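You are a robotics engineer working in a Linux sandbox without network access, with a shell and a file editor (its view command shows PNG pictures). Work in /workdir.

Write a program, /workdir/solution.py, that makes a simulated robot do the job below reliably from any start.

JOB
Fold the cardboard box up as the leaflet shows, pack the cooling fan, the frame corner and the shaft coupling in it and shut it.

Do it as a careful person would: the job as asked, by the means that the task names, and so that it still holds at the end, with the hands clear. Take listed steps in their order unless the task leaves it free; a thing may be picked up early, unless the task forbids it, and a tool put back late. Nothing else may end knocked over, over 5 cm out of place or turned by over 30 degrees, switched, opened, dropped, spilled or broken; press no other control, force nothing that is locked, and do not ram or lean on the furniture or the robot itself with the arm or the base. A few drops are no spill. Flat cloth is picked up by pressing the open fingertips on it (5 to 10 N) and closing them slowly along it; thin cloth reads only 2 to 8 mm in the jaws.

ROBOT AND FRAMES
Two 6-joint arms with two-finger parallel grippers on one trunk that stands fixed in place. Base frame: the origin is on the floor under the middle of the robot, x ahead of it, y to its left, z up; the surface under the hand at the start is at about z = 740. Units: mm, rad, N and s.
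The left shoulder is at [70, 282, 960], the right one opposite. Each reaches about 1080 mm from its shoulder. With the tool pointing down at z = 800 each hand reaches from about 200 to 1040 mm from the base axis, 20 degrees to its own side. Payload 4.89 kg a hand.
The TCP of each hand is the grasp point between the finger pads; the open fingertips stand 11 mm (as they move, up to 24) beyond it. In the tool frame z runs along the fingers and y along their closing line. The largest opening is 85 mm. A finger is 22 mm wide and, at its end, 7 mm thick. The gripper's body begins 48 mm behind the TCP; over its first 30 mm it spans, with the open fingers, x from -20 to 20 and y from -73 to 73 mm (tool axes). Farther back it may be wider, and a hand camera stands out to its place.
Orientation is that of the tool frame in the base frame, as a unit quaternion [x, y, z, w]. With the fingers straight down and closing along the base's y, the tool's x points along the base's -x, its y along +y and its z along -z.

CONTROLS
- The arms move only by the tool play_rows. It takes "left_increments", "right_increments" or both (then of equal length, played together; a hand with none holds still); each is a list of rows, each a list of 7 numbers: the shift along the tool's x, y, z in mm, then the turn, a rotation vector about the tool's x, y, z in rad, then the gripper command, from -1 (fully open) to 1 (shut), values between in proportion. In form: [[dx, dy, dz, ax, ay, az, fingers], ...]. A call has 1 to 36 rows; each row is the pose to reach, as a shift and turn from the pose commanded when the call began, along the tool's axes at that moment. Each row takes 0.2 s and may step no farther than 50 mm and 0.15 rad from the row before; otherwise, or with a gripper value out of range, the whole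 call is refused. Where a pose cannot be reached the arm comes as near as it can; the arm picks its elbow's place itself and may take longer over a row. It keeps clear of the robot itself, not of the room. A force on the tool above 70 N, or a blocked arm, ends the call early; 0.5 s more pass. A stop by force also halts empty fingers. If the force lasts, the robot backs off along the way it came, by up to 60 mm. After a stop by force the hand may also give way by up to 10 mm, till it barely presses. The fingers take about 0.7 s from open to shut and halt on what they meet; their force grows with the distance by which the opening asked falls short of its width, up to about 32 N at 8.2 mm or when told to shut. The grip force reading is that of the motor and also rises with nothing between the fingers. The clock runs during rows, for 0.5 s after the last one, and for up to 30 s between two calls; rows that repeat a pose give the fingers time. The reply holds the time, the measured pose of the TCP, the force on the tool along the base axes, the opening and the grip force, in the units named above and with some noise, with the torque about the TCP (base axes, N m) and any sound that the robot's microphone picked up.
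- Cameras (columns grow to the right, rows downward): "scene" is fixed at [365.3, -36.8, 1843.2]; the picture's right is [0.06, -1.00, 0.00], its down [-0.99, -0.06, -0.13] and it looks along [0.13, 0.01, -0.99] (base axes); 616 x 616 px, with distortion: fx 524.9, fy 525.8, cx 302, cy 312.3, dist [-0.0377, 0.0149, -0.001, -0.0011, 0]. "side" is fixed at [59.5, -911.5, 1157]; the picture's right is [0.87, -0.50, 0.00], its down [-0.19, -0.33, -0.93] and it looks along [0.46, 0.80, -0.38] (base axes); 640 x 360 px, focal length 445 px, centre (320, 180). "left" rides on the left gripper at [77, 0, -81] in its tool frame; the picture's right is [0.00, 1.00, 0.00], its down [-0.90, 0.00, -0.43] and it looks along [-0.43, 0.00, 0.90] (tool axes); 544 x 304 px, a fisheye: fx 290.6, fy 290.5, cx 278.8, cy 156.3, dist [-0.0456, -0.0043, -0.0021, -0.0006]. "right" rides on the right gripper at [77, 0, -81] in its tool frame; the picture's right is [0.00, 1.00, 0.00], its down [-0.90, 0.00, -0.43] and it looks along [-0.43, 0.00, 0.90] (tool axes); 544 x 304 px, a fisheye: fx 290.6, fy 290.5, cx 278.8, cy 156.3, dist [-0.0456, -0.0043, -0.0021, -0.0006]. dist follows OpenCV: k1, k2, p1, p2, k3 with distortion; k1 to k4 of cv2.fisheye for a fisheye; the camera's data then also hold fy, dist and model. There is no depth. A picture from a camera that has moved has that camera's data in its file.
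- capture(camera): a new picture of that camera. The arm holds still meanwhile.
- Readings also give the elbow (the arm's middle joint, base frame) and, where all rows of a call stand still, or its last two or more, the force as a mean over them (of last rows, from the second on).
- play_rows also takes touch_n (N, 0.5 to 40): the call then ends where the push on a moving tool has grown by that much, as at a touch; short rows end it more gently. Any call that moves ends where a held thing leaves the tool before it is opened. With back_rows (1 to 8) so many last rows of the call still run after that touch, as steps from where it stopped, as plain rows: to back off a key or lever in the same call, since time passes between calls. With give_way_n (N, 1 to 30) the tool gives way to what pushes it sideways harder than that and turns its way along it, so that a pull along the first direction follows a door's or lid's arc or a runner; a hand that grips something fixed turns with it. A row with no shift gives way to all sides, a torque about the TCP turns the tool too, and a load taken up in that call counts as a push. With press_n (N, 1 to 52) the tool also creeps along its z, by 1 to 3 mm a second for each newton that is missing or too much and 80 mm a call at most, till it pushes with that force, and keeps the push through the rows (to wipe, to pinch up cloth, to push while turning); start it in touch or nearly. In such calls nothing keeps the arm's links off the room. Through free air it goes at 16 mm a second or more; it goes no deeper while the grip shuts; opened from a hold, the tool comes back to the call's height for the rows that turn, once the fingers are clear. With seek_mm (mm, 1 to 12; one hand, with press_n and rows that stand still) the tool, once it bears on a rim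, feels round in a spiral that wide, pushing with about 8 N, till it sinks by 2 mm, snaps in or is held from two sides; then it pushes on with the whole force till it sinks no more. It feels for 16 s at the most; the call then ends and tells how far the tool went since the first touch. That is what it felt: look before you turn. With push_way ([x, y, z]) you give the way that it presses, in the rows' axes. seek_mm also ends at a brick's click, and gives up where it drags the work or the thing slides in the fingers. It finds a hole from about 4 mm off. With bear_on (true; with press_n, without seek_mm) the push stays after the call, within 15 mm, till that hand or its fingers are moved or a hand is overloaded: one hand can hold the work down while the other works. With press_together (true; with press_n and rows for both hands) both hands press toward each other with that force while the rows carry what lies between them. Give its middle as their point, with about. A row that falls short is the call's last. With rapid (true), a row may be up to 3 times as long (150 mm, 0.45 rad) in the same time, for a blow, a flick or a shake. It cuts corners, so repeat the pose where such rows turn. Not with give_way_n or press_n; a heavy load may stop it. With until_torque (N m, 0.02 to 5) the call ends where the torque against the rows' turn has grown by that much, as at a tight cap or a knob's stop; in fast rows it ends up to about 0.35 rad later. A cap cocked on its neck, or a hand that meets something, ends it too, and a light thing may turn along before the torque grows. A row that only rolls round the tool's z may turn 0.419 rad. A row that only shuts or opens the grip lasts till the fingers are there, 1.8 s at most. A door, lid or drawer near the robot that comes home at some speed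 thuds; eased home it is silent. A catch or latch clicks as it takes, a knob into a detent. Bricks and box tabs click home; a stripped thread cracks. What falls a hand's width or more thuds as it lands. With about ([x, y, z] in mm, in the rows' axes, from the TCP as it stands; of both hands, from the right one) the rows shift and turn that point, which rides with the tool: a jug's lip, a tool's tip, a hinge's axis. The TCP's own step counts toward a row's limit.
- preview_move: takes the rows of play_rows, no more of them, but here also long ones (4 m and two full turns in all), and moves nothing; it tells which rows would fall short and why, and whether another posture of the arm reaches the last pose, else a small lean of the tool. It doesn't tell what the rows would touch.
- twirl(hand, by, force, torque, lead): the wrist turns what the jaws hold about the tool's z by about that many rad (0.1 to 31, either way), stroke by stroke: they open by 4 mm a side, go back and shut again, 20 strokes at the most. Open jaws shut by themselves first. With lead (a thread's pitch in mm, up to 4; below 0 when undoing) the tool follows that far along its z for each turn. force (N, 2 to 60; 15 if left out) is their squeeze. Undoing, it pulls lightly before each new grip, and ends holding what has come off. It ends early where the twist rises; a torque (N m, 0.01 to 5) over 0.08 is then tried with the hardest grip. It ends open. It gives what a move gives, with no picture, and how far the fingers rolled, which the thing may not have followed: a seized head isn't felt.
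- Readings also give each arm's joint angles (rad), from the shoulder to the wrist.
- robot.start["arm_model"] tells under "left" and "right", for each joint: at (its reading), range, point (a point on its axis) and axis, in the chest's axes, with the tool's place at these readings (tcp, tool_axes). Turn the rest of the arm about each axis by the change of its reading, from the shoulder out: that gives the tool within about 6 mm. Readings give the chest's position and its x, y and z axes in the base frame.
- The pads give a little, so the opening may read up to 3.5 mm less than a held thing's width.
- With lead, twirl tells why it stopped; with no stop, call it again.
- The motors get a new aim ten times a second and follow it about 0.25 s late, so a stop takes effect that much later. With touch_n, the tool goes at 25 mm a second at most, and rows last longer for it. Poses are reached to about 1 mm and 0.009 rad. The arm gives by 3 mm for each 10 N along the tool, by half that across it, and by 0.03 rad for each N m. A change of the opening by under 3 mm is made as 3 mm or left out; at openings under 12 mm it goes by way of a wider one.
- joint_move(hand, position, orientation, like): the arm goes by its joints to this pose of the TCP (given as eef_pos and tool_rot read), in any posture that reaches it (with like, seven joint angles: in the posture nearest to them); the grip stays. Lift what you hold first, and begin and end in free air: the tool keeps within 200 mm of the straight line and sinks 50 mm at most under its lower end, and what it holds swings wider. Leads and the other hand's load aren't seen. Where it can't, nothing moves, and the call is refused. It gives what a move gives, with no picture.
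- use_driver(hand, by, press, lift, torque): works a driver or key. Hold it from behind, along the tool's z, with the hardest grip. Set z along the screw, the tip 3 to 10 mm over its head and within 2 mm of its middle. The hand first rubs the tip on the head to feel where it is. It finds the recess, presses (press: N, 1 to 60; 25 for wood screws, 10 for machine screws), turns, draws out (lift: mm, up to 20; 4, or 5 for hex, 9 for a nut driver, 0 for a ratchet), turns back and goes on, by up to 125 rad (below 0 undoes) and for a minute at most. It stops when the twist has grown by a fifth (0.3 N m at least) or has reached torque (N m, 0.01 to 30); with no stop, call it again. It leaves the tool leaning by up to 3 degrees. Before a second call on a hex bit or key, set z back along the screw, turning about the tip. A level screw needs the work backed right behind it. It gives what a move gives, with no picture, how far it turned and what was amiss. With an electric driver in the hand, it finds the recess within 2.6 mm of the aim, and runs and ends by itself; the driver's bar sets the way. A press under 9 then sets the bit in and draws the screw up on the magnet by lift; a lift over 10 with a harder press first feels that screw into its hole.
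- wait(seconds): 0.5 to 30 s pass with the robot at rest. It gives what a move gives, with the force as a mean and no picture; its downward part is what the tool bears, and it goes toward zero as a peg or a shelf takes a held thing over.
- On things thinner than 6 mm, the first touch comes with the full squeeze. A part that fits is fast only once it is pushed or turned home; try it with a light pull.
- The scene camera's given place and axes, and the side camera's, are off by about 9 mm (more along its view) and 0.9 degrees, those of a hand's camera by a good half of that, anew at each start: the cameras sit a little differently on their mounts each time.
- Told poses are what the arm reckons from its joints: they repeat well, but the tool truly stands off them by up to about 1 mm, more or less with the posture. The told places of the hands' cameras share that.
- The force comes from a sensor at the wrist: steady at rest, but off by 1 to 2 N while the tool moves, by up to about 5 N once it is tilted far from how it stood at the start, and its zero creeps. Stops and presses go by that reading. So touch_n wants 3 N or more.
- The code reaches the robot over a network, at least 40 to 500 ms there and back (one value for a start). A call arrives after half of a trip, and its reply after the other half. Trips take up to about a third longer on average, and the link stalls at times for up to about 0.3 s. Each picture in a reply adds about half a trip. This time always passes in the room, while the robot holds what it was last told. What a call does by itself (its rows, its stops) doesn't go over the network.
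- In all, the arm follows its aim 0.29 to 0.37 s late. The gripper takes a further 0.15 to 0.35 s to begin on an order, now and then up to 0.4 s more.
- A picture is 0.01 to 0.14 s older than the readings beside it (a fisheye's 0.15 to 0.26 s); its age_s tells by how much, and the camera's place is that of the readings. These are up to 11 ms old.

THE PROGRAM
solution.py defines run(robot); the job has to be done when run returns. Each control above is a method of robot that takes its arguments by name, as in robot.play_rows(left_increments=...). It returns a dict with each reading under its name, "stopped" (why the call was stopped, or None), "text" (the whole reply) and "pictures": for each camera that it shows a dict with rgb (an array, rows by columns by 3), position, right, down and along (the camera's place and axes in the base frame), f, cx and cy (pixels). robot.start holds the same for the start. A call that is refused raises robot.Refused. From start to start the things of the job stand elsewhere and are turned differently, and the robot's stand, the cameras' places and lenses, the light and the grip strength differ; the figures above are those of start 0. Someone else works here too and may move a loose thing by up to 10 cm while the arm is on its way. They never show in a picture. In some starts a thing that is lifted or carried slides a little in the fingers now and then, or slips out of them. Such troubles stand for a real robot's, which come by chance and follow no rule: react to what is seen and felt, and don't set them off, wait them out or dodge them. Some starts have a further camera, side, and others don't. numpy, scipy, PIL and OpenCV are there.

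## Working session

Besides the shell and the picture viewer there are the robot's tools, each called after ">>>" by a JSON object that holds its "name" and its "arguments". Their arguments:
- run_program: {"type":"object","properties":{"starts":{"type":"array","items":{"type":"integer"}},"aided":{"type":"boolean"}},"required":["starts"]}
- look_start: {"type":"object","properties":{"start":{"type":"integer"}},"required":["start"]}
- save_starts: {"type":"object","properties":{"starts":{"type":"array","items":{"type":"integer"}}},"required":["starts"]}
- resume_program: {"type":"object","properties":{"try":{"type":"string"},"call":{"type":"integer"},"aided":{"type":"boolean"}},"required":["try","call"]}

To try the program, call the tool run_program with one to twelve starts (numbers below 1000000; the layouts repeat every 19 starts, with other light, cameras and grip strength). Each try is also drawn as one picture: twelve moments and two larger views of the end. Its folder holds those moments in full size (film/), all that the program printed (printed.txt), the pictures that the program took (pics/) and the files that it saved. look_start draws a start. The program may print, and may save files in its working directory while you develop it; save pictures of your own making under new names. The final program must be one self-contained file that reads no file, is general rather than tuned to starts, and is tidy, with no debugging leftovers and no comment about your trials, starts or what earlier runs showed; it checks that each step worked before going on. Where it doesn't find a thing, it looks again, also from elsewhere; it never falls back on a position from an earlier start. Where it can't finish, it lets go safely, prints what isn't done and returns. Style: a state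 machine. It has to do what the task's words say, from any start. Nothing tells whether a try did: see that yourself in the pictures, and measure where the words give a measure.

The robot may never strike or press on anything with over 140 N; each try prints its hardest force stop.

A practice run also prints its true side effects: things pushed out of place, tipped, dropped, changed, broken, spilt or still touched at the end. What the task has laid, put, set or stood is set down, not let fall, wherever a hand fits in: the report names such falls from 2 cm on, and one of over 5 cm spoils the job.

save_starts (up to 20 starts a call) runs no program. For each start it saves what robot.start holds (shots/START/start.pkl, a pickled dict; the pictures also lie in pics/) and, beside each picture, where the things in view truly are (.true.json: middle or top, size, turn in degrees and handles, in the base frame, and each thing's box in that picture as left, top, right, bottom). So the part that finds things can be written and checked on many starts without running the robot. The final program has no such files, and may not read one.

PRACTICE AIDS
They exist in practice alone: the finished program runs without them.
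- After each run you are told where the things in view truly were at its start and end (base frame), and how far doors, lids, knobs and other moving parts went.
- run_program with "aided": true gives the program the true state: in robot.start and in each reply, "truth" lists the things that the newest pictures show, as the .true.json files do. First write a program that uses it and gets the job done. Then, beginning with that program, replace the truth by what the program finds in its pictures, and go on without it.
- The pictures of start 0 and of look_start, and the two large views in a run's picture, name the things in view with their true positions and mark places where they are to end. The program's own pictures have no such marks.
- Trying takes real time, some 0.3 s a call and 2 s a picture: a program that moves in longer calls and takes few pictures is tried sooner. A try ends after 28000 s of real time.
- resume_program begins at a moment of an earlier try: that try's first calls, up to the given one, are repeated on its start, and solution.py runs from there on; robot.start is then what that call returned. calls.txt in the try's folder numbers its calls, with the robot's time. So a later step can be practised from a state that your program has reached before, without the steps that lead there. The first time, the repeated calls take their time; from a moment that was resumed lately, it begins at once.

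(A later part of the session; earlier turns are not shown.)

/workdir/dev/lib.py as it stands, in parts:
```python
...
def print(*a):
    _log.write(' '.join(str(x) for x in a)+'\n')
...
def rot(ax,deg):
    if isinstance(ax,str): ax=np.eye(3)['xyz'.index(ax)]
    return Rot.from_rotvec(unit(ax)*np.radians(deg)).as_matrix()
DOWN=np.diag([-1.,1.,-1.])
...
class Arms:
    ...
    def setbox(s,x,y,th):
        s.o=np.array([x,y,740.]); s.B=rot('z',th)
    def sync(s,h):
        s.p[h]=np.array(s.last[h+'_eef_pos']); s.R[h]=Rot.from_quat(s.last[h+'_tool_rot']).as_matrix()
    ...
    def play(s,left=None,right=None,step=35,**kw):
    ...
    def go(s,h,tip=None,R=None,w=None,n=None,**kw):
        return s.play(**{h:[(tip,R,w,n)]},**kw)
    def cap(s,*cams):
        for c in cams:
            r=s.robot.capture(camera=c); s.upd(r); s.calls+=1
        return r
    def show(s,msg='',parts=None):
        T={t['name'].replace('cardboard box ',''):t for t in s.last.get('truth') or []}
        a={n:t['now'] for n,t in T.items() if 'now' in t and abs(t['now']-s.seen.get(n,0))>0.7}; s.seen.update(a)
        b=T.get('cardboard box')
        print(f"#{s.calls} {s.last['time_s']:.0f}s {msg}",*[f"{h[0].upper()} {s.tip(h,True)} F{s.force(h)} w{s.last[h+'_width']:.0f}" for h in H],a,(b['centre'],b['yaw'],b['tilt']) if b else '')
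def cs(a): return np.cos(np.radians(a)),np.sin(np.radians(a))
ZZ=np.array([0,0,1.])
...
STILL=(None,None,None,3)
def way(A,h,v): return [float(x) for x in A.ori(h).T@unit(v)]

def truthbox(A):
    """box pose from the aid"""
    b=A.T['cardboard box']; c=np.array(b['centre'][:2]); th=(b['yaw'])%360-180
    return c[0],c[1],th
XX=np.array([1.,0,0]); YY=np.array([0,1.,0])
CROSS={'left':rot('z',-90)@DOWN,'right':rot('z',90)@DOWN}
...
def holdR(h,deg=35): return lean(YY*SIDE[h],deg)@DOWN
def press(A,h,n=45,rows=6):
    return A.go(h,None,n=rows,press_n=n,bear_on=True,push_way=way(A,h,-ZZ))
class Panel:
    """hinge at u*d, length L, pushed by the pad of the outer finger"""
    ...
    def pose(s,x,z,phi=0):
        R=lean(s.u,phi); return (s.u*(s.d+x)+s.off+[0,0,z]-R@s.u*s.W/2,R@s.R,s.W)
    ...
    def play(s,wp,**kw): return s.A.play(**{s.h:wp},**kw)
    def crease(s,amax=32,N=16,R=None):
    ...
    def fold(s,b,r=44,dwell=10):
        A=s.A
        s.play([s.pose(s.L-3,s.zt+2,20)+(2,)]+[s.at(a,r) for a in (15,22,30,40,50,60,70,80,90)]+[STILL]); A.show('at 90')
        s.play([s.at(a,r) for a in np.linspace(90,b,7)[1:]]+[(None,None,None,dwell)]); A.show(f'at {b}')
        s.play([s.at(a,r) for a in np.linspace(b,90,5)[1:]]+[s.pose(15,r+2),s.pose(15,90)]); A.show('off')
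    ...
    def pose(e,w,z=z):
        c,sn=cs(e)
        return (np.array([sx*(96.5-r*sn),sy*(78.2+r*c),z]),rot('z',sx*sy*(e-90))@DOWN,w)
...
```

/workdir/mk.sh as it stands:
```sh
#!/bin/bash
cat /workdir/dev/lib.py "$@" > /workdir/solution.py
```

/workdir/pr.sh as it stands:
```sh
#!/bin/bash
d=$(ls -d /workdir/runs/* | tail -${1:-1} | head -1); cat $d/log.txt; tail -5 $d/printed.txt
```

```bash
cd /workdir; cat truth.py ortho.py lay.py; ls shots/0 shots/0/pics; cat shots/0/pics/*scene*.true.json | head -150
```

```text
import json,glob,numpy as np,pickle,cv2
def things(s):
    T={}
    for f in glob.glob(f'/workdir/shots/{s}/pics/*.true.json'):
        for t in json.load(open(f))['things']: T[t['name']]=t
    return T
def start(s): return pickle.load(open(f'/workdir/shots/{s}/start.pkl','rb'))
def project(c,P):
    d=np.asarray(P,float)-np.array(c['position']); x=d@np.array(c['right']); y=d@np.array(c['down']); z=d@np.array(c['along'])
    if c.get('model')=='fisheye':
        r=np.hypot(x,y); t=np.arctan2(r,z); k=c['dist']; td=t*(1+k[0]*t**2+k[1]*t**4+k[2]*t**6+k[3]*t**8); s=td/np.maximum(r,1e-9); a,b=x*s,y*s
    else:
        a,b=x/z,y/z
        if 'dist' in c:
            k1,k2,p1,p2,k3=c['dist']; r2=a*a+b*b; g=1+k1*r2+k2*r2**2+k3*r2**3
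            a,b=a*g+2*p1*a*b+p2*(r2+2*a*a),b*g+p1*(r2+2*b*b)+2*p2*a*b
    return np.stack([c['cx']+c['f']*a,c['cy']+c.get('fy',c['f'])*b],-1)
from truth import *
import sys
def load(f):
    c=json.load(open(f[:-4]+'.json')); c['rgb']=cv2.imread(f); return c
def ortho(c,box,xr,yr,z=3,res=.25):
    t=np.radians(box[2]); R=np.array([[np.cos(t),-np.sin(t),0],[np.sin(t),np.cos(t),0],[0,0,1]])
    xs=np.arange(xr[1],xr[0],-res); ys=np.arange(yr[1],yr[0],-res)
    X,Y=np.meshgrid(xs,ys,indexing='ij'); P=np.stack([X,Y,X*0+z],-1)@R.T+[box[0],box[1],740]
    uv=project(c,P).astype(np.float32); im=cv2.remap(c['rgb'],uv[...,0],uv[...,1],cv2.INTER_CUBIC)
    for x in range(-200,201,20):
        r=int((xr[1]-x)/res)
        if 0<=r<len(xs): im[r,::6]=(0,0,255); cv2.putText(im,str(x),(2,r-2),0,.45,(0,0,255),1)
    for y in range(-360,221,20):
        q=int((yr[1]-y)/res)
        if 0<=q<len(ys): im[::6,q]=(0,0,255); cv2.putText(im,str(y),(q+2,12),0,.45,(0,0,255),1)
    return im
if __name__=='__main__':
    a=ortho(load('runs/015_start5/pics/110_right.png'),(471,-189,-5.7),(-150,160),(-350,-120),res=.3)
    b=ortho(load('runs/015_start5/pics/097_left.png'),(471,-188,-6.1),(-150,160),(-350,-120),res=.3)
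    cv2.imwrite('tmp/a.png',np.hstack([a,b]))
    ims=[cv2.resize(cv2.imread(f)[::-1,::-1][20:300,:200],None,fx=3.4,fy=3.4,interpolation=cv2.INTER_CUBIC) for f in('runs/013_start5/pics/085_right.png','runs/014_start5/pics/088_right.png','runs/014_start5/pics/093_right.png')]
    cv2.imwrite('tmp/b.png',np.hstack(ims))
from truth import *
ims=[]
for s in range(19):
    T=things(s); S=start(s); c=S['pictures']['scene']
    xs=np.arange(1100,100,-2.5); ys=np.arange(600,-900,-2.5)
    X,Y=np.meshgrid(xs,ys,indexing='ij'); P=np.stack([X,Y,X*0+740],-1)
    uv=project(c,P).astype(np.float32); im=cv2.remap(c['rgb'][...,::-1],uv[...,0],uv[...,1],cv2.INTER_LINEAR)
    px=lambda p:(int((600-p[1])/2.5),int((1100-p[0])/2.5))
    for x in range(200,1100,200): cv2.line(im,px((x,600)),px((x,560)),(0,0,255),1)
    for y in range(-800,600,200): cv2.line(im,px((100,y)),px((140,y)),(0,0,255),1)
    cv2.putText(im,str(s),(10,30),0,1,(0,255,255),2); ims.append(im)
    cv2.line(im,px((272,600)),px((272,-900)),(255,0,0),1)
    if 'cardboard box leaflet' not in T: continue
    L=T['cardboard box leaflet']; a=np.radians(L['yaw']); e=np.array([np.cos(a),np.sin(a)]); n=np.array([-e[1],e[0]]); c0=np.array(L['centre'][:2])
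    q=[c0+i*210*e+j*96.5*n for i,j in((1,1),(1,-1),(-1,-1),(-1,1))]
    cv2.polylines(im,[np.array([px(p) for p in q])],True,(255,0,255),1)
    b=T['cardboard box']; t=np.radians(b['yaw']-180); R=np.array([[np.cos(t),-np.sin(t)],[np.sin(t),np.cos(t)]]); o=np.array(b['centre'][:2])
    d=lambda p:-((o+R@p)-c0)@n-96.5
    print(s,o,round((b['yaw'])%360-180),'leaflet yaw',L['yaw']+90,'gap side',round(d([152,-20])),'ears',round(d([152,137])),round(d([152,-137])),'wing',round(d([134,-240])),'grip',S['left_eef_pos'],S['right_eef_pos'],'foot x at y=-100,-300',[round(c0[0]-96.5/n[0]-(y-c0[1])*n[1]/n[0]) for y in(-100,-300)])
ims.append(ims[0]*0)
cv2.imwrite('tmp/a.png',cv2.resize(np.vstack([np.hstack(ims[i:i+4]) for i in range(0,20,4)]),None,fx=.8,fy=.8,interpolation=cv2.INTER_AREA))
shots/0:
pics
start.pkl

shots/0/pics:
000_left.json
000_left.png
000_left.true.json
000_right.json
000_right.png
000_right.true.json
000_scene.json
000_scene.png
000_scene.true.json
000_side.json
000_side.png
000_side.true.json
{"time_s": 0.0, "things": [{"name": "cardboard box", "centre": [424.0, -193.0, 741.0], "size": [193.0, 163.0, 3.0], "yaw": 179.0, "tilt": 0, "foot_top_z": [740.0, 743.0], "box": [336, 304, 417, 402]}, {"name": "cooling fan", "centre": [617.0, 293.0, 758.0], "size": [40.0, 40.0, 20.0], "yaw": -7.0, "tilt": 0, "foot_top_z": [748.0, 768.0], "box": [141, 235, 165, 260]}, {"name": "cardboard box inside", "top": [424.0, -195.0, 743.0], "size": [166.0, 126.0], "yaw": 179.0}, {"name": "frame corner", "centre": [598.0, 210.0, 762.0], "size": [42.0, 42.0, 28.0], "yaw": -21.0, "tilt": 0, "foot_top_z": [748.0, 776.0], "box": [176, 244, 205, 273]}, {"name": "shaft coupling", "centre": [578.0, 127.0, 763.0], "size": [25.0, 25.0, 30.0], "yaw": -13.0, "tilt": 0, "foot_top_z": [748.0, 778.0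], "box": [223, 262, 236, 277]}, {"name": "spares board", "centre": [598.0, 210.0, 744.0], "size": [110.0, 260.0, 8.0], "yaw": -13.0, "tilt": 0, "foot_top_z": [740.0, 748.0], "box": [127, 219, 258, 301]}, {"name": "cardboard box leaflet", "centre": [814.0, -259.0, 873.0], "size": [420.0, 193.0, 265.0], "yaw": -94.0, "tilt": 0, "foot_top_z": [740.0, 1005.0], "box": [314, 74, 569, 223]}, {"name": "cardboard box left side", "centre": [548.0, -195.0, 741.0], "moves": "turns", "axis": [-0.01, -1.0, 0.0], "pivot": [520.0, -195.0, 741.0], "now": 0.0, "shut_open": [90.0, 0.0], "box": [343, 278, 417, 309]}, {"name": "cardboard box left back ear", "centre": [546.0, -303.0, 741.0], "handles": [[535.0, -325.0, 741.0]], "moves": "turns", "axis": [-1.0, 0.01, 0.0], "pivot": [547.0, -273.0, 741.0], "now": 0.0, "shut_open": [90.0, 0.0], "box": [416, 284, 444, 310]}, {"name": "cardboard box left front ear", "centre": [549.0, -88.0, 741.0], "handles": [[539.0, -65.0, 741.0]], "moves": "turns", "axis": [1.0, -0.01, 0.0], "pivot": [549.0, -117.0, 741.0], "now": -0.0, "shut_open": [90.0, 0.0], "box": [315, 278, 344, 303]}, {"name": "cardboard box back wall", "centre": [422.0, -303.0, 741.0], "moves": "turns", "axis": [-1.0, 0.01, 0.0], "pivot": [422.0, -275.0, 741.0], "now": -0.0, "shut_open": [90.0, 0.0], "box": [413, 310, 443, 402]}, {"name": "cardboard box left lid wing", "centre": [534.0, -412.0, 741.0], "handles": [[551.0, -425.0, 741.0]], "moves": "turns", "axis": [-0.01, -1.0, 0.0], "pivot": [513.0, -408.0, 741.0], "now": 0.0, "shut_open": [90.0, 0.0], "box": [446, 294, 511, 318]}, {"name": "cardboard box front wall", "centre": [425.0, -84.0, 741.0], "moves": "turns", "axis": [1.0, -0.01, 0.0], "pivot": [425.0, -112.0, 741.0], "now": -0.0, "shut_open": [90.0, 0.0], "box": [309, 301, 341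, 396]}, {"name": "printed cone", "centre": [1010.0, 380.0, 775.0], "size": [60.0, 60.0, 70.0], "yaw": -90.0, "tilt": 0, "foot_top_z": [740.0, 810.0], "box": [119, 58, 147, 91]}, {"name": "trial print", "centre": [1030.0, 300.0, 785.0], "size": [50.0, 30.0, 90.0], "yaw": -76.0, "tilt": 0, "foot_top_z": [740.0, 830.0], "box": [146, 41, 181, 80]}, {"name": "cardboard box wall top", "centre": [426.0, -53.0, 741.0], "moves": "turns", "axis": [1.0, -0.01, 0.0], "pivot": [426.0, -57.0, 741.0], "now": -0.0, "shut_open": [90.0, 0.0], "box": [306, 303, 316, 393]}]}
```

View /workdir/start0/pics/000_scene.png

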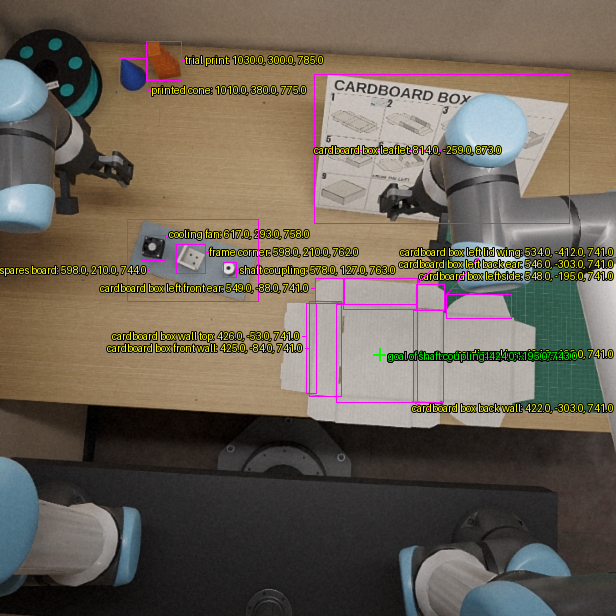

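```bash
cd /workdir; cat runs/015_start5/log.txt; cat runs/015_start5/calls.txt | cut -c1-100 | tail -50; python3 lay.py; ls start0/pics
```

```text
#1 186s pinch L [-0.3 77.7 11.9] F[ 3.8  9.4 -5.1] w10 R [  1.4 -46.7   3.7] F[-4.7 -2.1 39.7] w0 {'inner wall': 109.1, 'front wall': 90.0, 'wall top': 71.0, 'left front ear': 89.6, 'right front ear': 89.6, 'left back ear': 85.6, 'right back ear': 85.9, 'left side': 88.4, 'right side': 88.4} ([471.0, -187.0, 741.0], 174.0, 0)
#2 188s down L [-0.2 77.4 11.9] F[-1.2 14.2 11.8] w10 R [  1.4 -46.9   3.6] F[-4.1 -2.6 38.6] w0 {} ([471.0, -188.0, 741.0], 174.0, 0)
#3 193s open L [-0.9 74.3  8.6] F[0.3 0.1 0.8] w30 R [  1.5 -46.9   3.7] F[-4.3 -1.9 39. ] w0 {'inner wall': 106.6, 'wall top': 72.4} ([471.0, -188.0, 741.0], 174.0, 0)
#4 195s up L [ -0.7  75.1 100.6] F[ 0.9 -0.2  0. ] w30 R [  1.5 -46.9   3.7] F[-4.2 -1.9 39. ] w0 {} ([471.0, -188.0, 741.0], 174.0, 0)
   >> left hand out of reach, approached as far as the arm can: row 22 (row 22: the arm would meet the other arm; short by 31.0 mm and 0.035 rad)
   >> right hand out of reach, approached as far as the arm can: row 1 (row 1: the arm would meet the robot's body; short by 0.0 mm and 0.0 rad)
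#9 205s held L [-126.8 -198.8   97.5] F[ 0.6 -0.2 -0.2] w30 R [  29.8 -269.1   11.9] F[-1.1  0.4  0.7] w0 {} ([471.0, -188.0, 741.0], 174.0, 0)
   >> the right upper arm leant on something, up to 6 N | stopped in row 1 (right hand): the arm was blocked (upper arm on the other arm); the commanded pose is now the measured one
   >> the right upper arm leant on something, up to 6 N | stopped in row 4 (right hand): the arm was blocked (hand on something outside); the commanded pose is now the measured one
   >> left hand out of reach, approached as far as the arm can: row 1 (row 1: the arm would meet the robot's body; short by 25.0 mm and 0.035 rad) | the right upper arm leant on something, up to 5 N | stopped in row 1 (right hand): the arm was blocked (upper arm on the other arm); the commanded pose is now the measured one
#12 209s pre L [-127.  -198.7   94.3] F[ 0.5 -0.2  0.3] w30 R [  30.  -269.     3.9] F[-4.4  4.1 24.2] w0 {} ([471.0, -188.0, 742.0], 174.0, 0)
   >> left hand out of reach, approached as far as the arm can: row 1 (row 1: the arm would meet the other arm; short by 32.0 mm and 0.035 rad) | the right upper arm leant on something, up to 5 N
#13 211s lifted edge 55.2 L [-127.  -198.7   94.3] F[ 0.6 -0.   0.4] w30 R [  30.1 -269.1    3.9] F[-4.3  4.1 24.3] w0 {} ([471.0, -188.0, 742.0], 174.0, 0)
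   >> left hand out of reach, approached as far as the arm can: row 1 (row 1: the arm would meet the other arm; short by 34.0 mm and 0.035 rad) | the right upper arm leant on something, up to 5 N
#14 212s back L [-127.  -198.7   94.3] F[ 0.6 -0.3  0.4] w30 R [  30.1 -269.1    3.9] F[-4.3  4.  24.5] w0 {} ([471.0, -188.0, 742.0], 174.0, 0)
   >> left hand out of reach, approached as far as the arm can: row 1 (row 1: the arm would meet the other arm; short by 16.0 mm and 0.122 rad) | the right upper arm leant on something, up to 5 N
#15 213s at 90 L [-127.  -198.7   94.3] F[0.4 0.  0.3] w30 R [  30.1 -269.1    3.9] F[-4.2  3.9 24.4] w0 {} ([471.0, -188.0, 742.0], 174.0, 0)
   >> the right upper arm leant on something, up to 5 N
#16 218s at 176 L [ -44.3 -229.4    5.9] F[0.4 0.  0.1] w30 R [  30.2 -269.2    3.9] F[-4.   3.6 24.8] w0 {} ([471.0, -188.0, 742.0], 174.0, 0)
#17 221s off L [ -92.3 -229.4   89.8] F[ 0.3  0.  -0.2] w30 R [  30.3 -269.2    3.9] F[-3.9  3.8 24.6] w0 {} ([471.0, -188.0, 742.0], 174.0, 0)
#19 229s held L [  -7.7 -170.1    5.7] F[-6.2  6.2 43.5] w0 R [ 126.7 -229.4   77.1] F[-0.8  0.2  0.2] w30 {} ([471.0, -189.0, 742.0], 174.0, 0)
   >> stopped in row 5 (right hand): touch
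#23 237s pre L [  -7.7 -169.4    5.7] F[-6.6  5.9 45.7] w0 R [ 122.6 -230.4    4.6] F[16.   0.6  0.8] w33 {'left lid wing': 3.2} ([471.0, -189.0, 742.0], 174.0, 0)
#24 239s lifted edge 50.8 L [  -7.7 -169.4    5.7] F[-6.   5.5 45.4] w0 R [ 115.4 -230.4   26.9] F[12.1 -0.9  3. ] w32 {'left lid wing': 32.3} ([471.0, -189.0, 742.0], 174.0, 0)
#25 242s back L [  -7.7 -169.4    5.7] F[-5.5  5.1 45. ] w0 R [ 123.1 -229.8    8.4] F[1.  0.2 6.1] w30 {'left lid wing': 0.1} ([471.0, -189.0, 742.0], 174.0, 0)
#26 245s at 90 L [  -7.6 -169.5    5.7] F[-5.7  5.1 45.3] w0 R [  73.4 -230.    33.4] F[-0.5  0.1  0.2] w30 {'left lid wing': 6.9} ([471.0, -189.0, 742.0], 174.0, 0)
#27 250s at 176 L [  -7.5 -169.6    5.7] F[-5.3  5.  45.1] w0 R [  38.2 -230.1    4.9] F[-0.5  0.3  0.3] w30 {} ([471.0, -189.0, 742.0], 174.0, 0)
#28 252s off L [  -7.5 -169.6    5.7] F[-5.3  4.8 44.9] w0 R [  87.8 -229.7   88.6] F[-0.7 -0.1 -0.2] w30 {} ([471.0, -189.0, 742.0], 174.0, 0)
   >> stopped in row 5 (right hand): touch
#33 263s pre L [  -7.  -169.5    5.4] F[-4.4  5.8 45.5] w0 R [  35.2 -318.8    3.3] F[ -2.9 -14.9   0. ] w32 {'lid flap': 1.0} ([471.0, -189.0, 742.0], 174.0, 0)
#34 266s lifted edge 49.2 L [  -6.9 -169.4    5.4] F[-4.   5.7 45.2] w0 R [  35.3 -311.    27.5] F[ -1.4 -12.1   3.7] w32 {'lid flap': 32.1} ([471.0, -189.0, 742.0], 175.0, 0)
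#35 268s back L [  -6.8 -169.5    5.4] F[-4.1  5.9 45. ] w0 R [  35.1 -324.2    7.3] F[-1.1  0.7  0.5] w30 {'lid flap': 11.1} ([471.0, -189.0, 742.0], 175.0, 0)
#36 272s at 90 L [  -6.8 -169.6    5.5] F[-3.8  5.4 45.2] w0 R [  35.2 -273.1   38.7] F[-0.7 -2.8 -1.3] w30 {'lid flap': 92.8} ([471.0, -189.0, 742.0], 175.0, 0)
#37 277s at 176 L [  -6.8 -169.5    5.7] F[-3.6  4.8 44.8] w0 R [  34.8 -233.8    8. ] F[-0.7 -1.6  4.9] w30 {'lid flap': 172.0} ([471.0, -189.0, 742.0], 175.0, 0)
#38 279s off L [  -6.7 -169.5    5.7] F[-3.4  4.8 44.8] w0 R [  34.2 -286.2   89.5] F[-0.6  0.4 -0.4] w30 {'lid flap': 96.8} ([471.0, -189.0, 742.0], 175.0, 0)
#42 279s end L [  -6.7 -169.5    5.7] F[-3.4  4.8 44.8] w0 R [  34.2 -286.2   89.5] F[-0.6  0.4 -0.4] w30 {} ([471.0, -189.0, 742.0], 175.0, 0)
52 167.9 s play_rows
53 168.3 s capture
54 169.0 s capture
55 169.7 s capture
56 173.5 s play_rows
57 175.6 s play_rows
58 178.1 s play_rows
59 181.2 s play_rows
60 185.9 s play_rows
61 188.4 s play_rows
62 192.7 s play_rows
63 195.0 s play_rows
64 195.5 s capture
65 202.2 s play_rows
66 203.7 s play_rows
67 205.0 s play_rows
68 205.4 s capture
69 206.8 s play_rows
70 208.4 s play_rows
71 209.4 s play_rows
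72 210.8 s play_rows
73 212.1 s play_rows
74 213.4 s play_rows
75 218.2 s play_rows
76 220.8 s play_rows
77 226.7 s play_rows
78 229.0 s play_rows
79 229.4 s capture
80 232.5 s play_rows
81 234.6 s play_rows
82 236.6 s play_rows
83 238.9 s play_rows
84 241.5 s play_rows
85 245.4 s play_rows
86 249.7 s play_rows
87 252.3 s play_rows
88 256.4 s play_rows
89 256.9 s capture
90 259.2 s play_rows
91 261.4 s play_rows
92 263.3 s play_rows
93 265.6 s play_rows
94 268.2 s play_rows
95 272.1 s play_rows
96 276.6 s play_rows
97 279.1 s play_rows
98 279.6 s capture
99 280.3 s capture
100 281.0 s capture
101 281.6 s capture
0 [ 424. -193.] -1 leaflet yaw -4.0 gap side 144 ears 153 138 wing 151 grip [679.8, 332.6, 985.0] [620.1, -209.7, 1068.0] foot x at y=-100,-300 [728, 714]
1 [ 445. -116.] 20 leaflet yaw 16.0 gap side 82 ears 93 73 wing 84 grip [581.5, 290.1, 1069.4] [633.1, -275.8, 996.2] foot x at y=-100,-300 [685, 742]
2 [ 429. -149.] 26 leaflet yaw -12.0 gap side 160 ears 256 88 wing 38 grip [549.2, 232.5, 1061.4] [698.0, -240.9, 975.8] foot x at y=-100,-300 [738, 695]
3 [ 506. -252.] 22 leaflet yaw 6.0 gap side 54 ears 97 21 wing 10 grip [615.2, 212.7, 994.7] [569.9, -258.3, 1065.8] foot x at y=-100,-300 [696, 717]
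4 [ 482. -260.] -20 leaflet yaw -11.0 gap side 149 ears 124 167 wing 201 grip [707.0, 370.1, 977.3] [581.2, -246.4, 1023.5] foot x at y=-100,-300 [814, 776]
5 [ 472. -186.] -6 leaflet yaw -13.0 gap side 98 ears 117 84 wing 89 grip [558.9, 282.1, 1034.5] [602.5, -308.0, 1018.2] foot x at y=-100,-300 [750, 704]
6 [456. -87.] -30 leaflet yaw -6.0 gap side 119 ears 55 167 wing 225 grip [563.7, 465.3, 1055.8] [551.4, -97.5, 1057.9] foot x at y=-100,-300 [706, 685]
7 [ 423. -250.] -25 leaflet yaw 2.0 gap side 98 ears 27 151 wing 214 grip [644.8, 280.6, 1046.3] [586.4, -278.6, 995.6] foot x at y=-100,-300 [642, 649]
8 [ 431. -305.] 35 leaflet yaw -2.0 gap side 135 ears 229 64 wing 17 grip [554.2, 88.1, 1058.8] [634.0, -469.5, 991.5] foot x at y=-100,-300 [707, 700]
9 [420. -55.] 1 leaflet yaw 1.0 gap side 37 ears 37 37 wing 55 grip [490.2, 336.9, 1074.5] [560.4, -19.7, 1039.1] foot x at y=-100,-300 [609, 613]
11 [ 382. -161.] 10 leaflet yaw 3.0 gap side 105 ears 124 90 wing 96 grip [597.4, 281.2, 1080.2] [679.6, -319.8, 975.1] foot x at y=-100,-300 [637, 648]
12 [397. -55.] -1 leaflet yaw -6.0 gap side 125 ears 138 115 wing 124 grip [571.2, 433.3, 1025.7] [627.8, -7.6, 981.0] foot x at y=-100,-300 [672, 651]
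14 [480. -55.] 19 leaflet yaw -6.0 gap side 111 ears 177 62 wing 34 grip [515.5, 440.3, 985.7] [550.3, -105.4, 1057.7] foot x at y=-100,-300 [734, 713]
15 [428. -38.] 2 leaflet yaw -15.0 gap side 172 ears 218 138 wing 125 grip [500.7, 343.1, 1049.6] [543.1, -138.3, 1050.3] foot x at y=-100,-300 [746, 693]
16 [ 405. -161.] -16 leaflet yaw 7.0 gap side 79 ears 18 125 wing 182 grip [625.1, 354.5, 1017.3] [638.7, -190.7, 1081.3] foot x at y=-100,-300 [610, 635]
17 [ 534. -306.] -3 leaflet yaw -2.0 gap side 35 ears 33 37 wing 57 grip [537.2, 159.7, 992.9] [540.8, -276.9, 1065.7] foot x at y=-100,-300 [728, 721]
18 [ 412. -149.] 8 leaflet yaw 1.0 gap side 19 ears 38 5 wing 10 grip [513.1, 225.6, 1007.3] [570.1, -258.2, 976.6] foot x at y=-100,-300 [584, 587]
000_left.json
000_left.png
000_right.json
000_right.png
000_scene.json
000_scene.png
000_side.json
000_side.png
```

View /workdir/tmp/a.png

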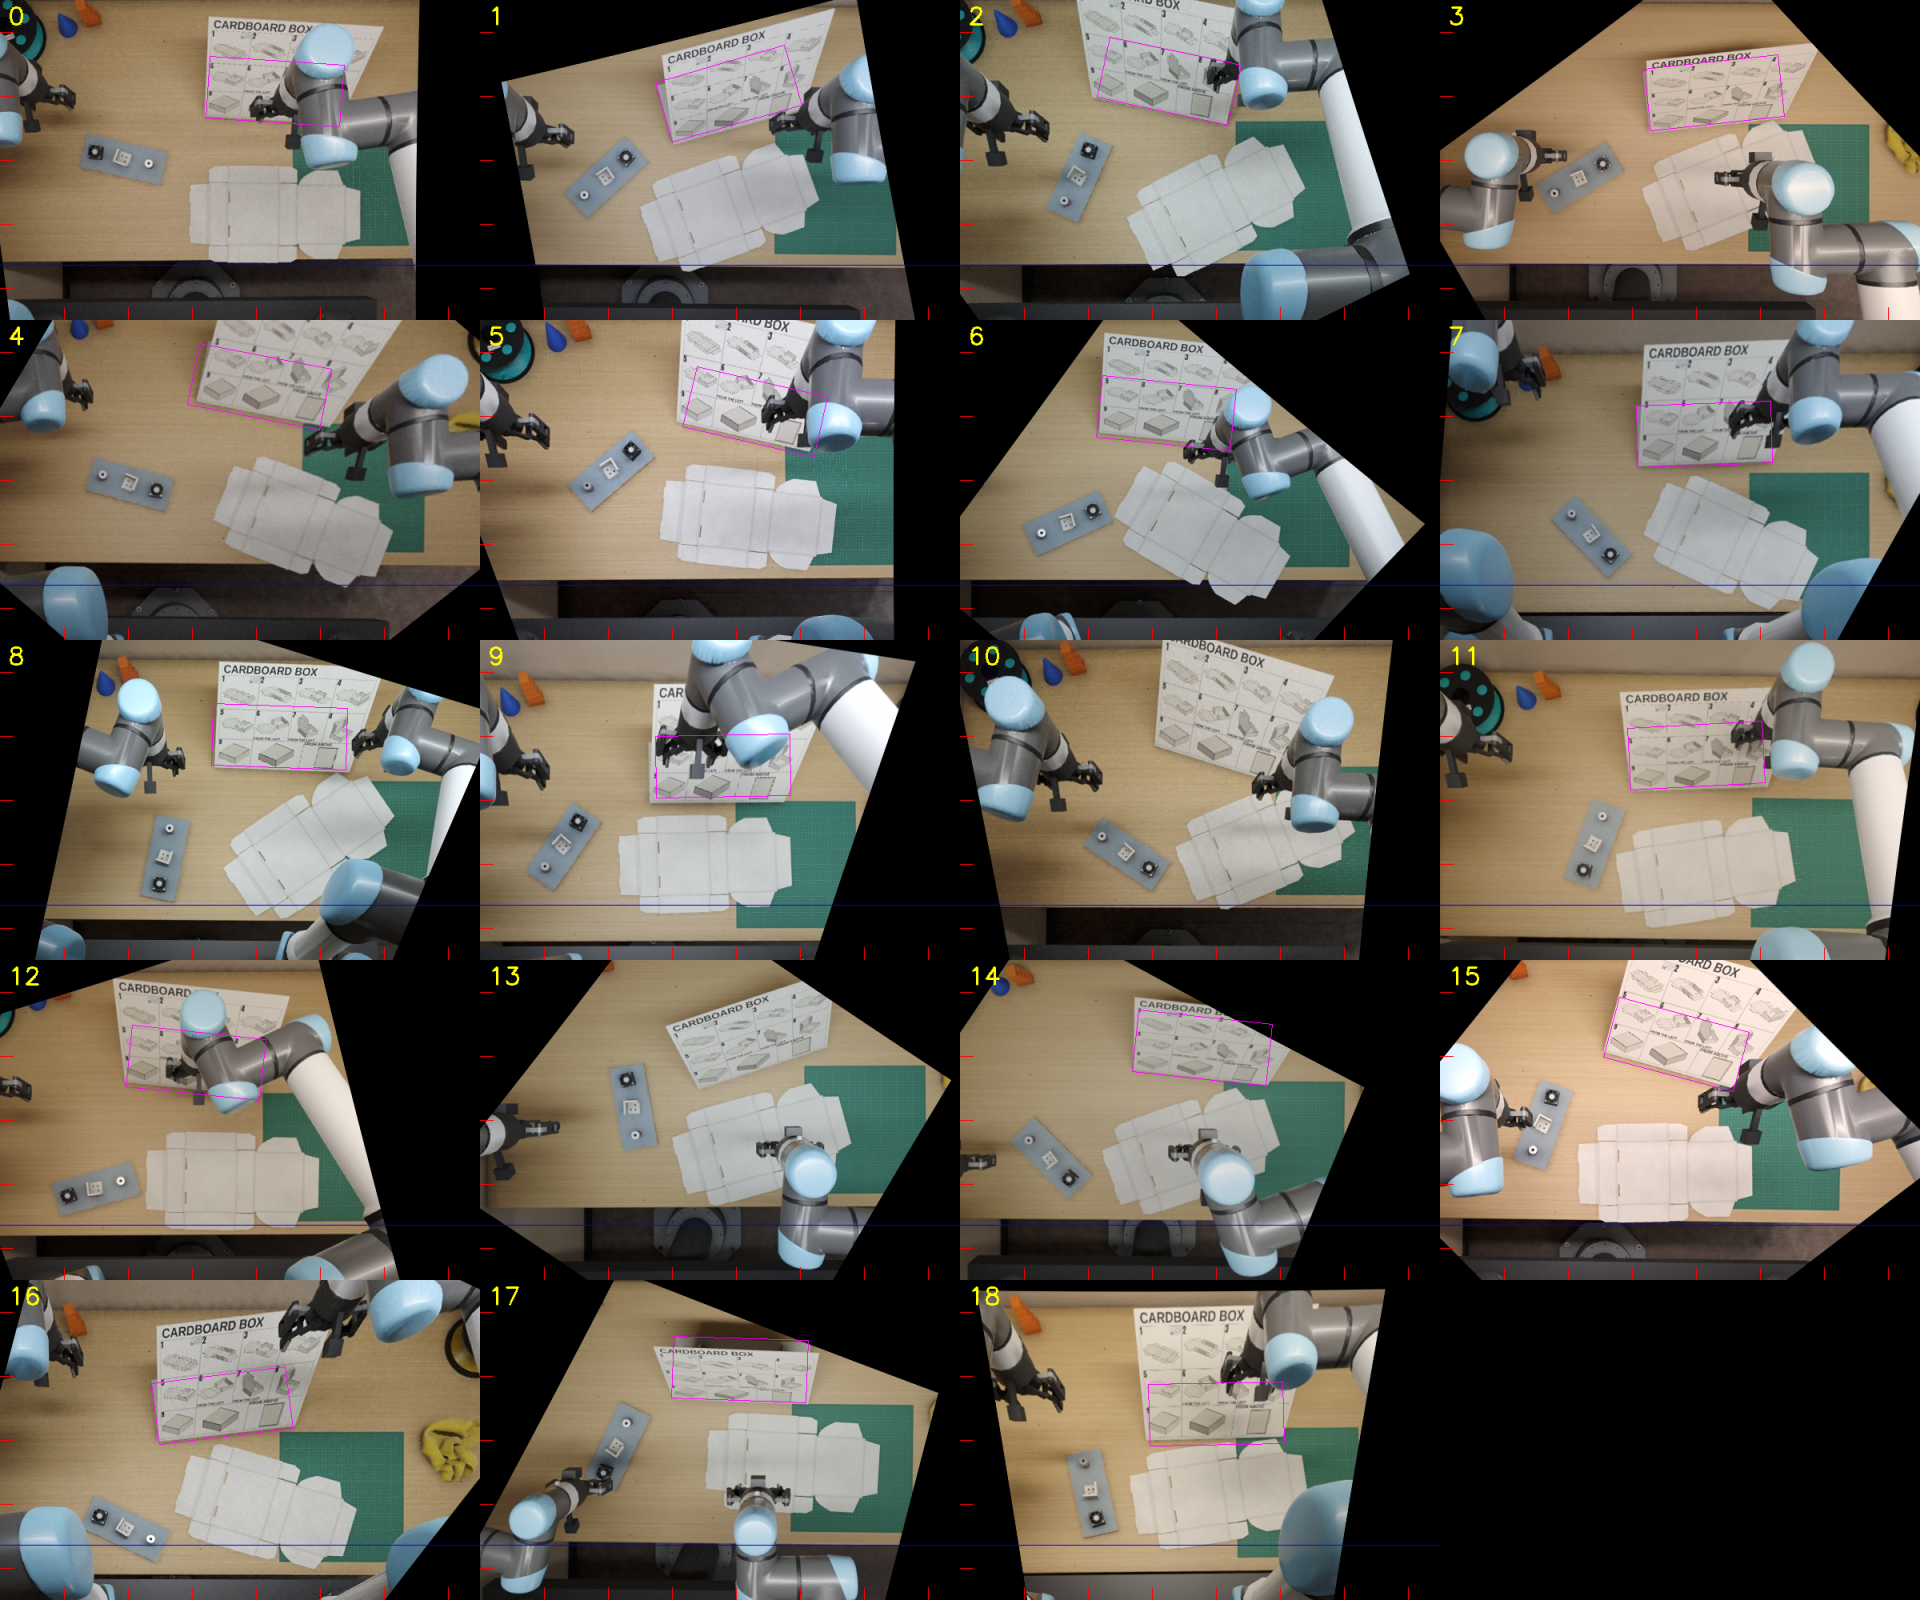

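```bash
cd /workdir; ls tmp; ls runs/015_start5 runs/015_start5/pics; cat runs/015_start5/printed.txt | tail -40
```

```text
a.png
b.png
m0.png
m1.png
m2.png
m3.png
runs/015_start5:
calls.txt
film
film.png
log.txt
pics
printed.txt
solution.py

runs/015_start5/pics:
092_left.json
092_left.png
097_left.json
097_left.png
110_right.json
110_right.png
122_right.json
122_right.png
132_right.json
132_right.png
133_left.json
133_left.png
135_side.json
135_side.png
136_scene.json
136_scene.png
```

```bash
cd /workdir; cat > dev/e5.py <<'E'
def run(robot):
    A=Arms(robot); A.setbox(471,-188,-6.2); h='left'; A.w['right']=0
    A.play(left=[([0,77,80],DOWN,0,4),([0,77,64],DOWN,0,3),STILL]); A.show('above')
    for n in (8,16,25,35,45):
        r=A.go(h,None,n=8,press_n=n,push_way=way(A,h,-ZZ)); A.show(f'press {n}')
        print({k:t['now'] for k,t in A.T.items() if 'wall' in k})
    A.go(h,[0,77,80],n=3); A.go(h,None,n=3); A.show('off'); A.sync(h)
    print({k:t['now'] for k,t in A.T.items() if 'wall' in k})
    A.cap('right')
E
./mk.sh dev/e5.py
```

```text
(no output)
```

>>> {"name": "resume_program", "arguments": {"try": "015_start5", "call": 63, "aided": true}}

```text
start 5: the program ran to its end; ended at 216 s after 9 calls; force stops 0; side effects: spares is still touched; picture: runs/016_start5/film.png
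truly, at the start (base frame, mm): cardboard box middle [472.0, -186.0, 741.0], turned 174.0 degrees; cooling fan middle [669.0, 101.0, 758.0], turned -134.0 degrees; cardboard box inside top [472.0, -188.0, 743.0], turned 174.0 degrees; frame corner middle [613.0, 166.0, 762.0], turned -148.0 degrees; shaft coupling middle [558.0, 231.0, 763.0], turned -140.0 degrees; cardboard box left back ear middle [584.0, -307.0, 741.0], turned to 0.0 degrees (shut 90.0, open 0.0); cardboard box leaflet middle [812.0, -261.0, 873.0], turned -103.0 degrees; cardboard box left side middle [596.0, -200.0, 741.0], turned to 0.0 degrees (shut 90.0, open 0.0); cardboard box left lid wing middle [561.0, -414.0, 741.0], turned to 0.0 degrees (shut 90.0, open 0.0); cardboard box back wall middle [460.0, -294.0, 741.0], turned to -0.0 degrees (shut 90.0, open 0.0); spares board middle [613.0, 166.0, 744.0], turned -140.0 degrees; cardboard box lid middle [449.0, -398.0, 741.0], turned to 0.0 degrees (shut 90.0, open 0.0); cardboard box left front ear middle [608.0, -93.0, 741.0], turned to -0.0 degrees (shut 90.0, open 0.0); cardboard box lid flap middle [437.0, -497.0, 741.0], turned to 0.0 degrees (shut 90.0, open 0.0); cardboard box front wall middle [485.0, -77.0, 741.0], turned to -0.0 degrees (shut 90.0, open 0.0); cardboard box right back ear middle [337.0, -279.0, 741.0], turned to 0.0 degrees (shut 90.0, open 0.0)
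truly, at the end (base frame, mm): cardboard box middle [472.0, -188.0, 741.0], turned 174.0 degrees; cooling fan middle [669.0, 101.0, 758.0], turned -134.0 degrees; cardboard box inside top [472.0, -189.0, 743.0], turned 174.0 degrees; frame corner middle [613.0, 166.0, 762.0], turned -148.0 degrees; shaft coupling middle [558.0, 231.0, 763.0], turned -140.0 degrees; cardboard box wall top middle [479.0, -110.0, 796.0], turned to 94.0 degrees (shut 90.0, open 0.0); cardboard box back wall middle [461.0, -296.0, 742.0], turned to 0.3 degrees (shut 90.0, open 0.0); cardboard box front wall middle [480.0, -106.0, 769.0], turned to 89.5 degrees (shut 90.0, open 0.0); cardboard box inner wall middle [479.0, -113.0, 769.0], turned to 85.3 degrees (shut 90.0, open 0.0); cardboard box left back ear middle [531.0, -274.0, 769.0], turned to 85.6 degrees (shut 90.0, open 0.0); cardboard box right back ear middle [397.0, -261.0, 769.0], turned to 85.9 degrees (shut 90.0, open 0.0); cardboard box right front ear middle [412.0, -103.0, 769.0], turned to 89.6 degrees (shut 90.0, open 0.0); cardboard box left side middle [568.0, -197.0, 769.0], turned to 89.7 degrees (shut 90.0, open 0.0); cardboard box right side middle [376.0, -178.0, 769.0], turned to 89.7 degrees (shut 90.0, open 0.0); cardboard box lid middle [451.0, -400.0, 742.0], turned to -0.3 degrees (shut 90.0, open 0.0); cardboard box left lid wing middle [563.0, -414.0, 742.0], turned to -0.0 degrees (shut 90.0, open 0.0)
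truly, parts that move: cardboard box left back ear turns from 90 (shut) to 0 (open) degrees: 0 at the start, 0 to 85.6 on the way, 85.6 at the end; cardboard box left side turns from 90 (shut) to 0 (open) degrees: 0 at the start, 0 to 89.7 on the way, 89.7 at the end; cardboard box left lid wing turns from 90 (shut) to 0 (open) degrees: 0 at the start, 0 to 0 on the way, -0 at the end; cardboard box back wall turns from 90 (shut) to 0 (open) degrees: -0 at the start, -0 to 0.3 on the way, 0.3 at the end; cardboard box lid turns from 90 (shut) to 0 (open) degrees: 0 at the start, -0.3 to 0 on the way, -0.3 at the end; cardboard box left front ear turns from 90 (shut) to 0 (open) degrees: -0 at the start, -0 to 92.7 on the way, 89.6 at the end; cardboard box lid flap turns from 90 (shut) to 0 (open) degrees: 0 at the start, 0 to 0 on the way, 0 at the end; cardboard box front wall turns from 90 (shut) to 0 (open) degrees: -0 at the start, -0 to 90.5 on the way, 89.5 at the end
```

```bash
cd /workdir; ./pr.sh
```

```text
#1 198s above L [ 0.6 77.2 64.5] F[-0.1 -0.4  0.6] w0 R [  1.1 -45.7   3.7] F[-3.8 -1.7 39.2] w0 {'wall top': 72.5, 'inner wall': 106.5, 'front wall': 89.8, 'left back ear': 85.6, 'right back ear': 85.9, 'left front ear': 89.6, 'right front ear': 89.6, 'left side': 88.4, 'right side': 88.4} ([471.0, -188.0, 741.0], 174.0, 0)
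   >> heard: click, click
#2 201s press 8 L [-0.3 76.7 58.6] F[-2.7  0.   8.5] w0 R [  1.2 -45.7   3.7] F[-3.8 -1.5 38.4] w0 {'wall top': 80.8, 'inner wall': 98.4} ([471.0, -188.0, 741.0], 174.0, 0)
{'back wall': 0.3, 'wall top': 80.8, 'inner wall': 98.4, 'front wall': 89.6}
#3 204s press 16 L [-0.3 76.4 58.4] F[-3.4 -0.4 15.4] w0 R [  1.2 -45.7   3.7] F[-3.2 -1.5 38.1] w0 {} ([471.0, -188.0, 741.0], 174.0, 0)
{'back wall': 0.3, 'wall top': 80.9, 'inner wall': 98.3, 'front wall': 89.9}
#4 206s press 25 L [ 0.3 75.5 57.9] F[-5.4  0.4 25.2] w0 R [  1.3 -45.7   3.7] F[-2.8 -1.5 37.7] w0 {'wall top': 84.9, 'inner wall': 94.3, 'front wall': 90.5, 'left front ear': 90.7, 'right front ear': 90.7} ([471.0, -188.0, 741.0], 174.0, 0)
{'back wall': 0.3, 'wall top': 84.9, 'inner wall': 94.3, 'front wall': 90.5}
#5 209s press 35 L [ 0.4 75.1 57.2] F[-7.4  2.  34. ] w0 R [  1.4 -45.7   3.7] F[-2.9 -1.7 40.6] w0 {'wall top': 89.9, 'inner wall': 89.3, 'left side': 89.3, 'right side': 89.3} ([472.0, -188.0, 741.0], 174.0, 0)
{'back wall': 0.3, 'wall top': 89.9, 'inner wall': 89.3, 'front wall': 90.5}
#6 212s press 45 L [ 0.6 75.1 56.8] F[-9.4  3.6 44. ] w0 R [  1.5 -45.7   3.7] F[-2.3 -1.7 39.8] w0 {'wall top': 93.6, 'inner wall': 85.6} ([472.0, -188.0, 741.0], 174.0, 0)
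{'back wall': 0.3, 'wall top': 93.6, 'inner wall': 85.6, 'front wall': 90.5}
#8 216s off L [-0.9 78.9 59.3] F[ 0.8 -0.1  0. ] w0 R [  1.5 -45.7   3.7] F[-3.8 -1.4 42. ] w0 {'front wall': 89.5, 'right front ear': 89.6, 'left front ear': 89.6} ([472.0, -188.0, 741.0], 174.0, 0)
{'back wall': 0.3, 'wall top': 94.0, 'inner wall': 85.3, 'front wall': 89.5}
```

```bash
cd /workdir; tail -4 runs/016_start5/calls.txt; cat >> dev/lib.py <<'E'
def rx(deg): return rot('x',deg)
def chain(b,a,s,d):
    """point on the lid: back wall angle b, lid angle a, s along the lid, d towards its inner side -> (Y,z)"""
    y=-81.5-55.2*cs(b)[0]; z=1.5+55.2*cs(b)[1]; c,sn=cs(a+b)
    return y-s*c+d*sn, z+s*sn+d*c
E
cat > dev/e6.py <<'E'
def run(robot):
    A=Arms(robot); A.setbox(472,-188,-6.0); A.w['right']=0; A.w['left']=0
    A.play(right=[([0,-50,30],None,0,2),([0,-70,100],None,0,2),([0,-200,120],holdR('right',10),0)],left=[([0,78.2,80],DOWN,35,3),STILL,([0,78.2,35],DOWN,35,3),([0,78.2,35],DOWN,0,1),STILL,STILL]); A.sync('right'); A.show('grip wall')
    A.setbox(472,-88,0)
    A.play(left=[([0,78.2,35],DOWN,0,10),STILL,(None,None,35,1),STILL,([0,78.2,100],DOWN,35)]); A.show('moved')
    A.cap('scene'); A.setbox(*truthbox(A))
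    near=Panel(A,'right','',-XX,92,47,-YY*232,CROSS['right'])
    far=Panel(A,'right','',XX,92,47,-YY*232,CROSS['right'])
    flap=Panel(A,'right','',-YY,289.8,46,XX*35,DOWN)
    A.play(left=[([0,-120,110],holdR('left',42),0),([0,-168,30],None,0),([0,-170,10],None,0,2),STILL],right=[([-100,-260,110],CROSS['right'],30),near.pose(54,90,8)],step=45)
    press(A,'left'); A.show('held')
    near.crease(amax=36); near.fold(176,r=38)
    A.play(right=[far.pose(54,90,8)])
    far.crease(amax=36); far.fold(176,r=38)
    A.play(right=[([50,-300,90],DOWN,30),flap.pose(54,90,8)])
    flap.crease(amax=35); flap.fold(176,r=37,dwell=15)
    A.cap('right','side','scene'); A.show('end')
E
./mk.sh dev/e6.py
```

```text
69 212.0 s play_rows
70 213.8 s play_rows
71 215.5 s play_rows
72 215.9 s capture
```

>>> {"name": "resume_program", "arguments": {"try": "016_start5", "call": 71, "aided": true}}

```text
start 5: the program ran to its end; ended at 305 s after 34 calls; force stops 0; side effects: spares lid is still touched; picture: runs/017_start5/film.png
truly, at the start (base frame, mm): cardboard box middle [472.0, -186.0, 741.0], turned 174.0 degrees; cooling fan middle [669.0, 101.0, 758.0], turned -134.0 degrees; cardboard box inside top [472.0, -188.0, 743.0], turned 174.0 degrees; frame corner middle [613.0, 166.0, 762.0], turned -148.0 degrees; shaft coupling middle [558.0, 231.0, 763.0], turned -140.0 degrees; cardboard box left back ear middle [584.0, -307.0, 741.0], turned to 0.0 degrees (shut 90.0, open 0.0); cardboard box leaflet middle [812.0, -261.0, 873.0], turned -103.0 degrees; cardboard box left side middle [596.0, -200.0, 741.0], turned to 0.0 degrees (shut 90.0, open 0.0); cardboard box left lid wing middle [561.0, -414.0, 741.0], turned to 0.0 degrees (shut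 90.0, open 0.0); cardboard box back wall middle [460.0, -294.0, 741.0], turned to -0.0 degrees (shut 90.0, open 0.0); spares board middle [613.0, 166.0, 744.0], turned -140.0 degrees; cardboard box lid middle [449.0, -398.0, 741.0], turned to 0.0 degrees (shut 90.0, open 0.0); cardboard box left front ear middle [608.0, -93.0, 741.0], turned to -0.0 degrees (shut 90.0, open 0.0); cardboard box lid flap middle [437.0, -497.0, 741.0], turned to 0.0 degrees (shut 90.0, open 0.0); cardboard box front wall middle [485.0, -77.0, 741.0], turned to -0.0 degrees (shut 90.0, open 0.0); cardboard box right back ear middle [337.0, -279.0, 741.0], turned to 0.0 degrees (shut 90.0, open 0.0)
truly, at the end (base frame, mm): cardboard box middle [470.0, -88.0, 742.0], turned -180.0 degrees; cooling fan middle [669.0, 101.0, 758.0], turned -134.0 degrees; cardboard box inside top [470.0, -90.0, 743.0], turned -180.0 degrees; frame corner middle [613.0, 166.0, 762.0], turned -148.0 degrees; shaft coupling middle [558.0, 231.0, 763.0], turned -140.0 degrees; cardboard box back wall middle [470.0, -198.0, 741.0], turned to -0.2 degrees (shut 90.0, open 0.0); cardboard box lid middle [470.0, -302.0, 741.0], turned to 0.2 degrees (shut 90.0, open 0.0); cardboard box lid flap middle [470.0, -374.0, 764.0], turned to 98.7 degrees (shut 90.0, open 0.0); cardboard box left back ear middle [537.0, -169.0, 769.0], turned to 85.5 degrees (shut 90.0, open 0.0); cardboard box right back ear middle [402.0, -169.0, 769.0], turned to 85.8 degrees (shut 90.0, open 0.0); cardboard box left lid wing middle [560.0, -305.0, 762.0], turned to 96.9 degrees (shut 90.0, open 0.0); cardboard box right lid wing middle [357.0, -305.0, 742.0], turned to 0.5 degrees (shut 90.0, open 0.0); cardboard box left side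 middle [566.0, -88.0, 769.0], turned to 89.6 degrees (shut 90.0, open 0.0); cardboard box right side middle [373.0, -89.0, 769.0], turned to 89.6 degrees (shut 90.0, open 0.0); cardboard box inner wall middle [469.0, -14.0, 769.0], turned to 87.0 degrees (shut 90.0, open 0.0); cardboard box wall top middle [469.0, -10.0, 796.0], turned to 92.2 degrees (shut 90.0, open 0.0)
truly, parts that move: cardboard box left back ear turns from 90 (shut) to 0 (open) degrees: 0 at the start, 0 to 85.6 on the way, 85.5 at the end; cardboard box left side turns from 90 (shut) to 0 (open) degrees: 0 at the start, 0 to 89.7 on the way, 89.6 at the end; cardboard box left lid wing turns from 90 (shut) to 0 (open) degrees: 0 at the start, 0 to 172 on the way, 96.9 at the end; cardboard box back wall turns from 90 (shut) to 0 (open) degrees: -0 at the start, -0.2 to 0.3 on the way, -0.2 at the end; cardboard box lid turns from 90 (shut) to 0 (open) degrees: 0 at the start, -0.3 to 0.2 on the way, 0.2 at the end; cardboard box left front ear turns from 90 (shut) to 0 (open) degrees: -0 at the start, -0 to 92.7 on the way, 89.6 at the end; cardboard box lid flap turns from 90 (shut) to 0 (open) degrees: 0 at the start, 0 to 172 on the way, 98.7 at the end; cardboard box front wall turns from 90 (shut) to 0 (open) degrees: -0 at the start, -0 to 90.5 on the way, 89.5 at the end
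```

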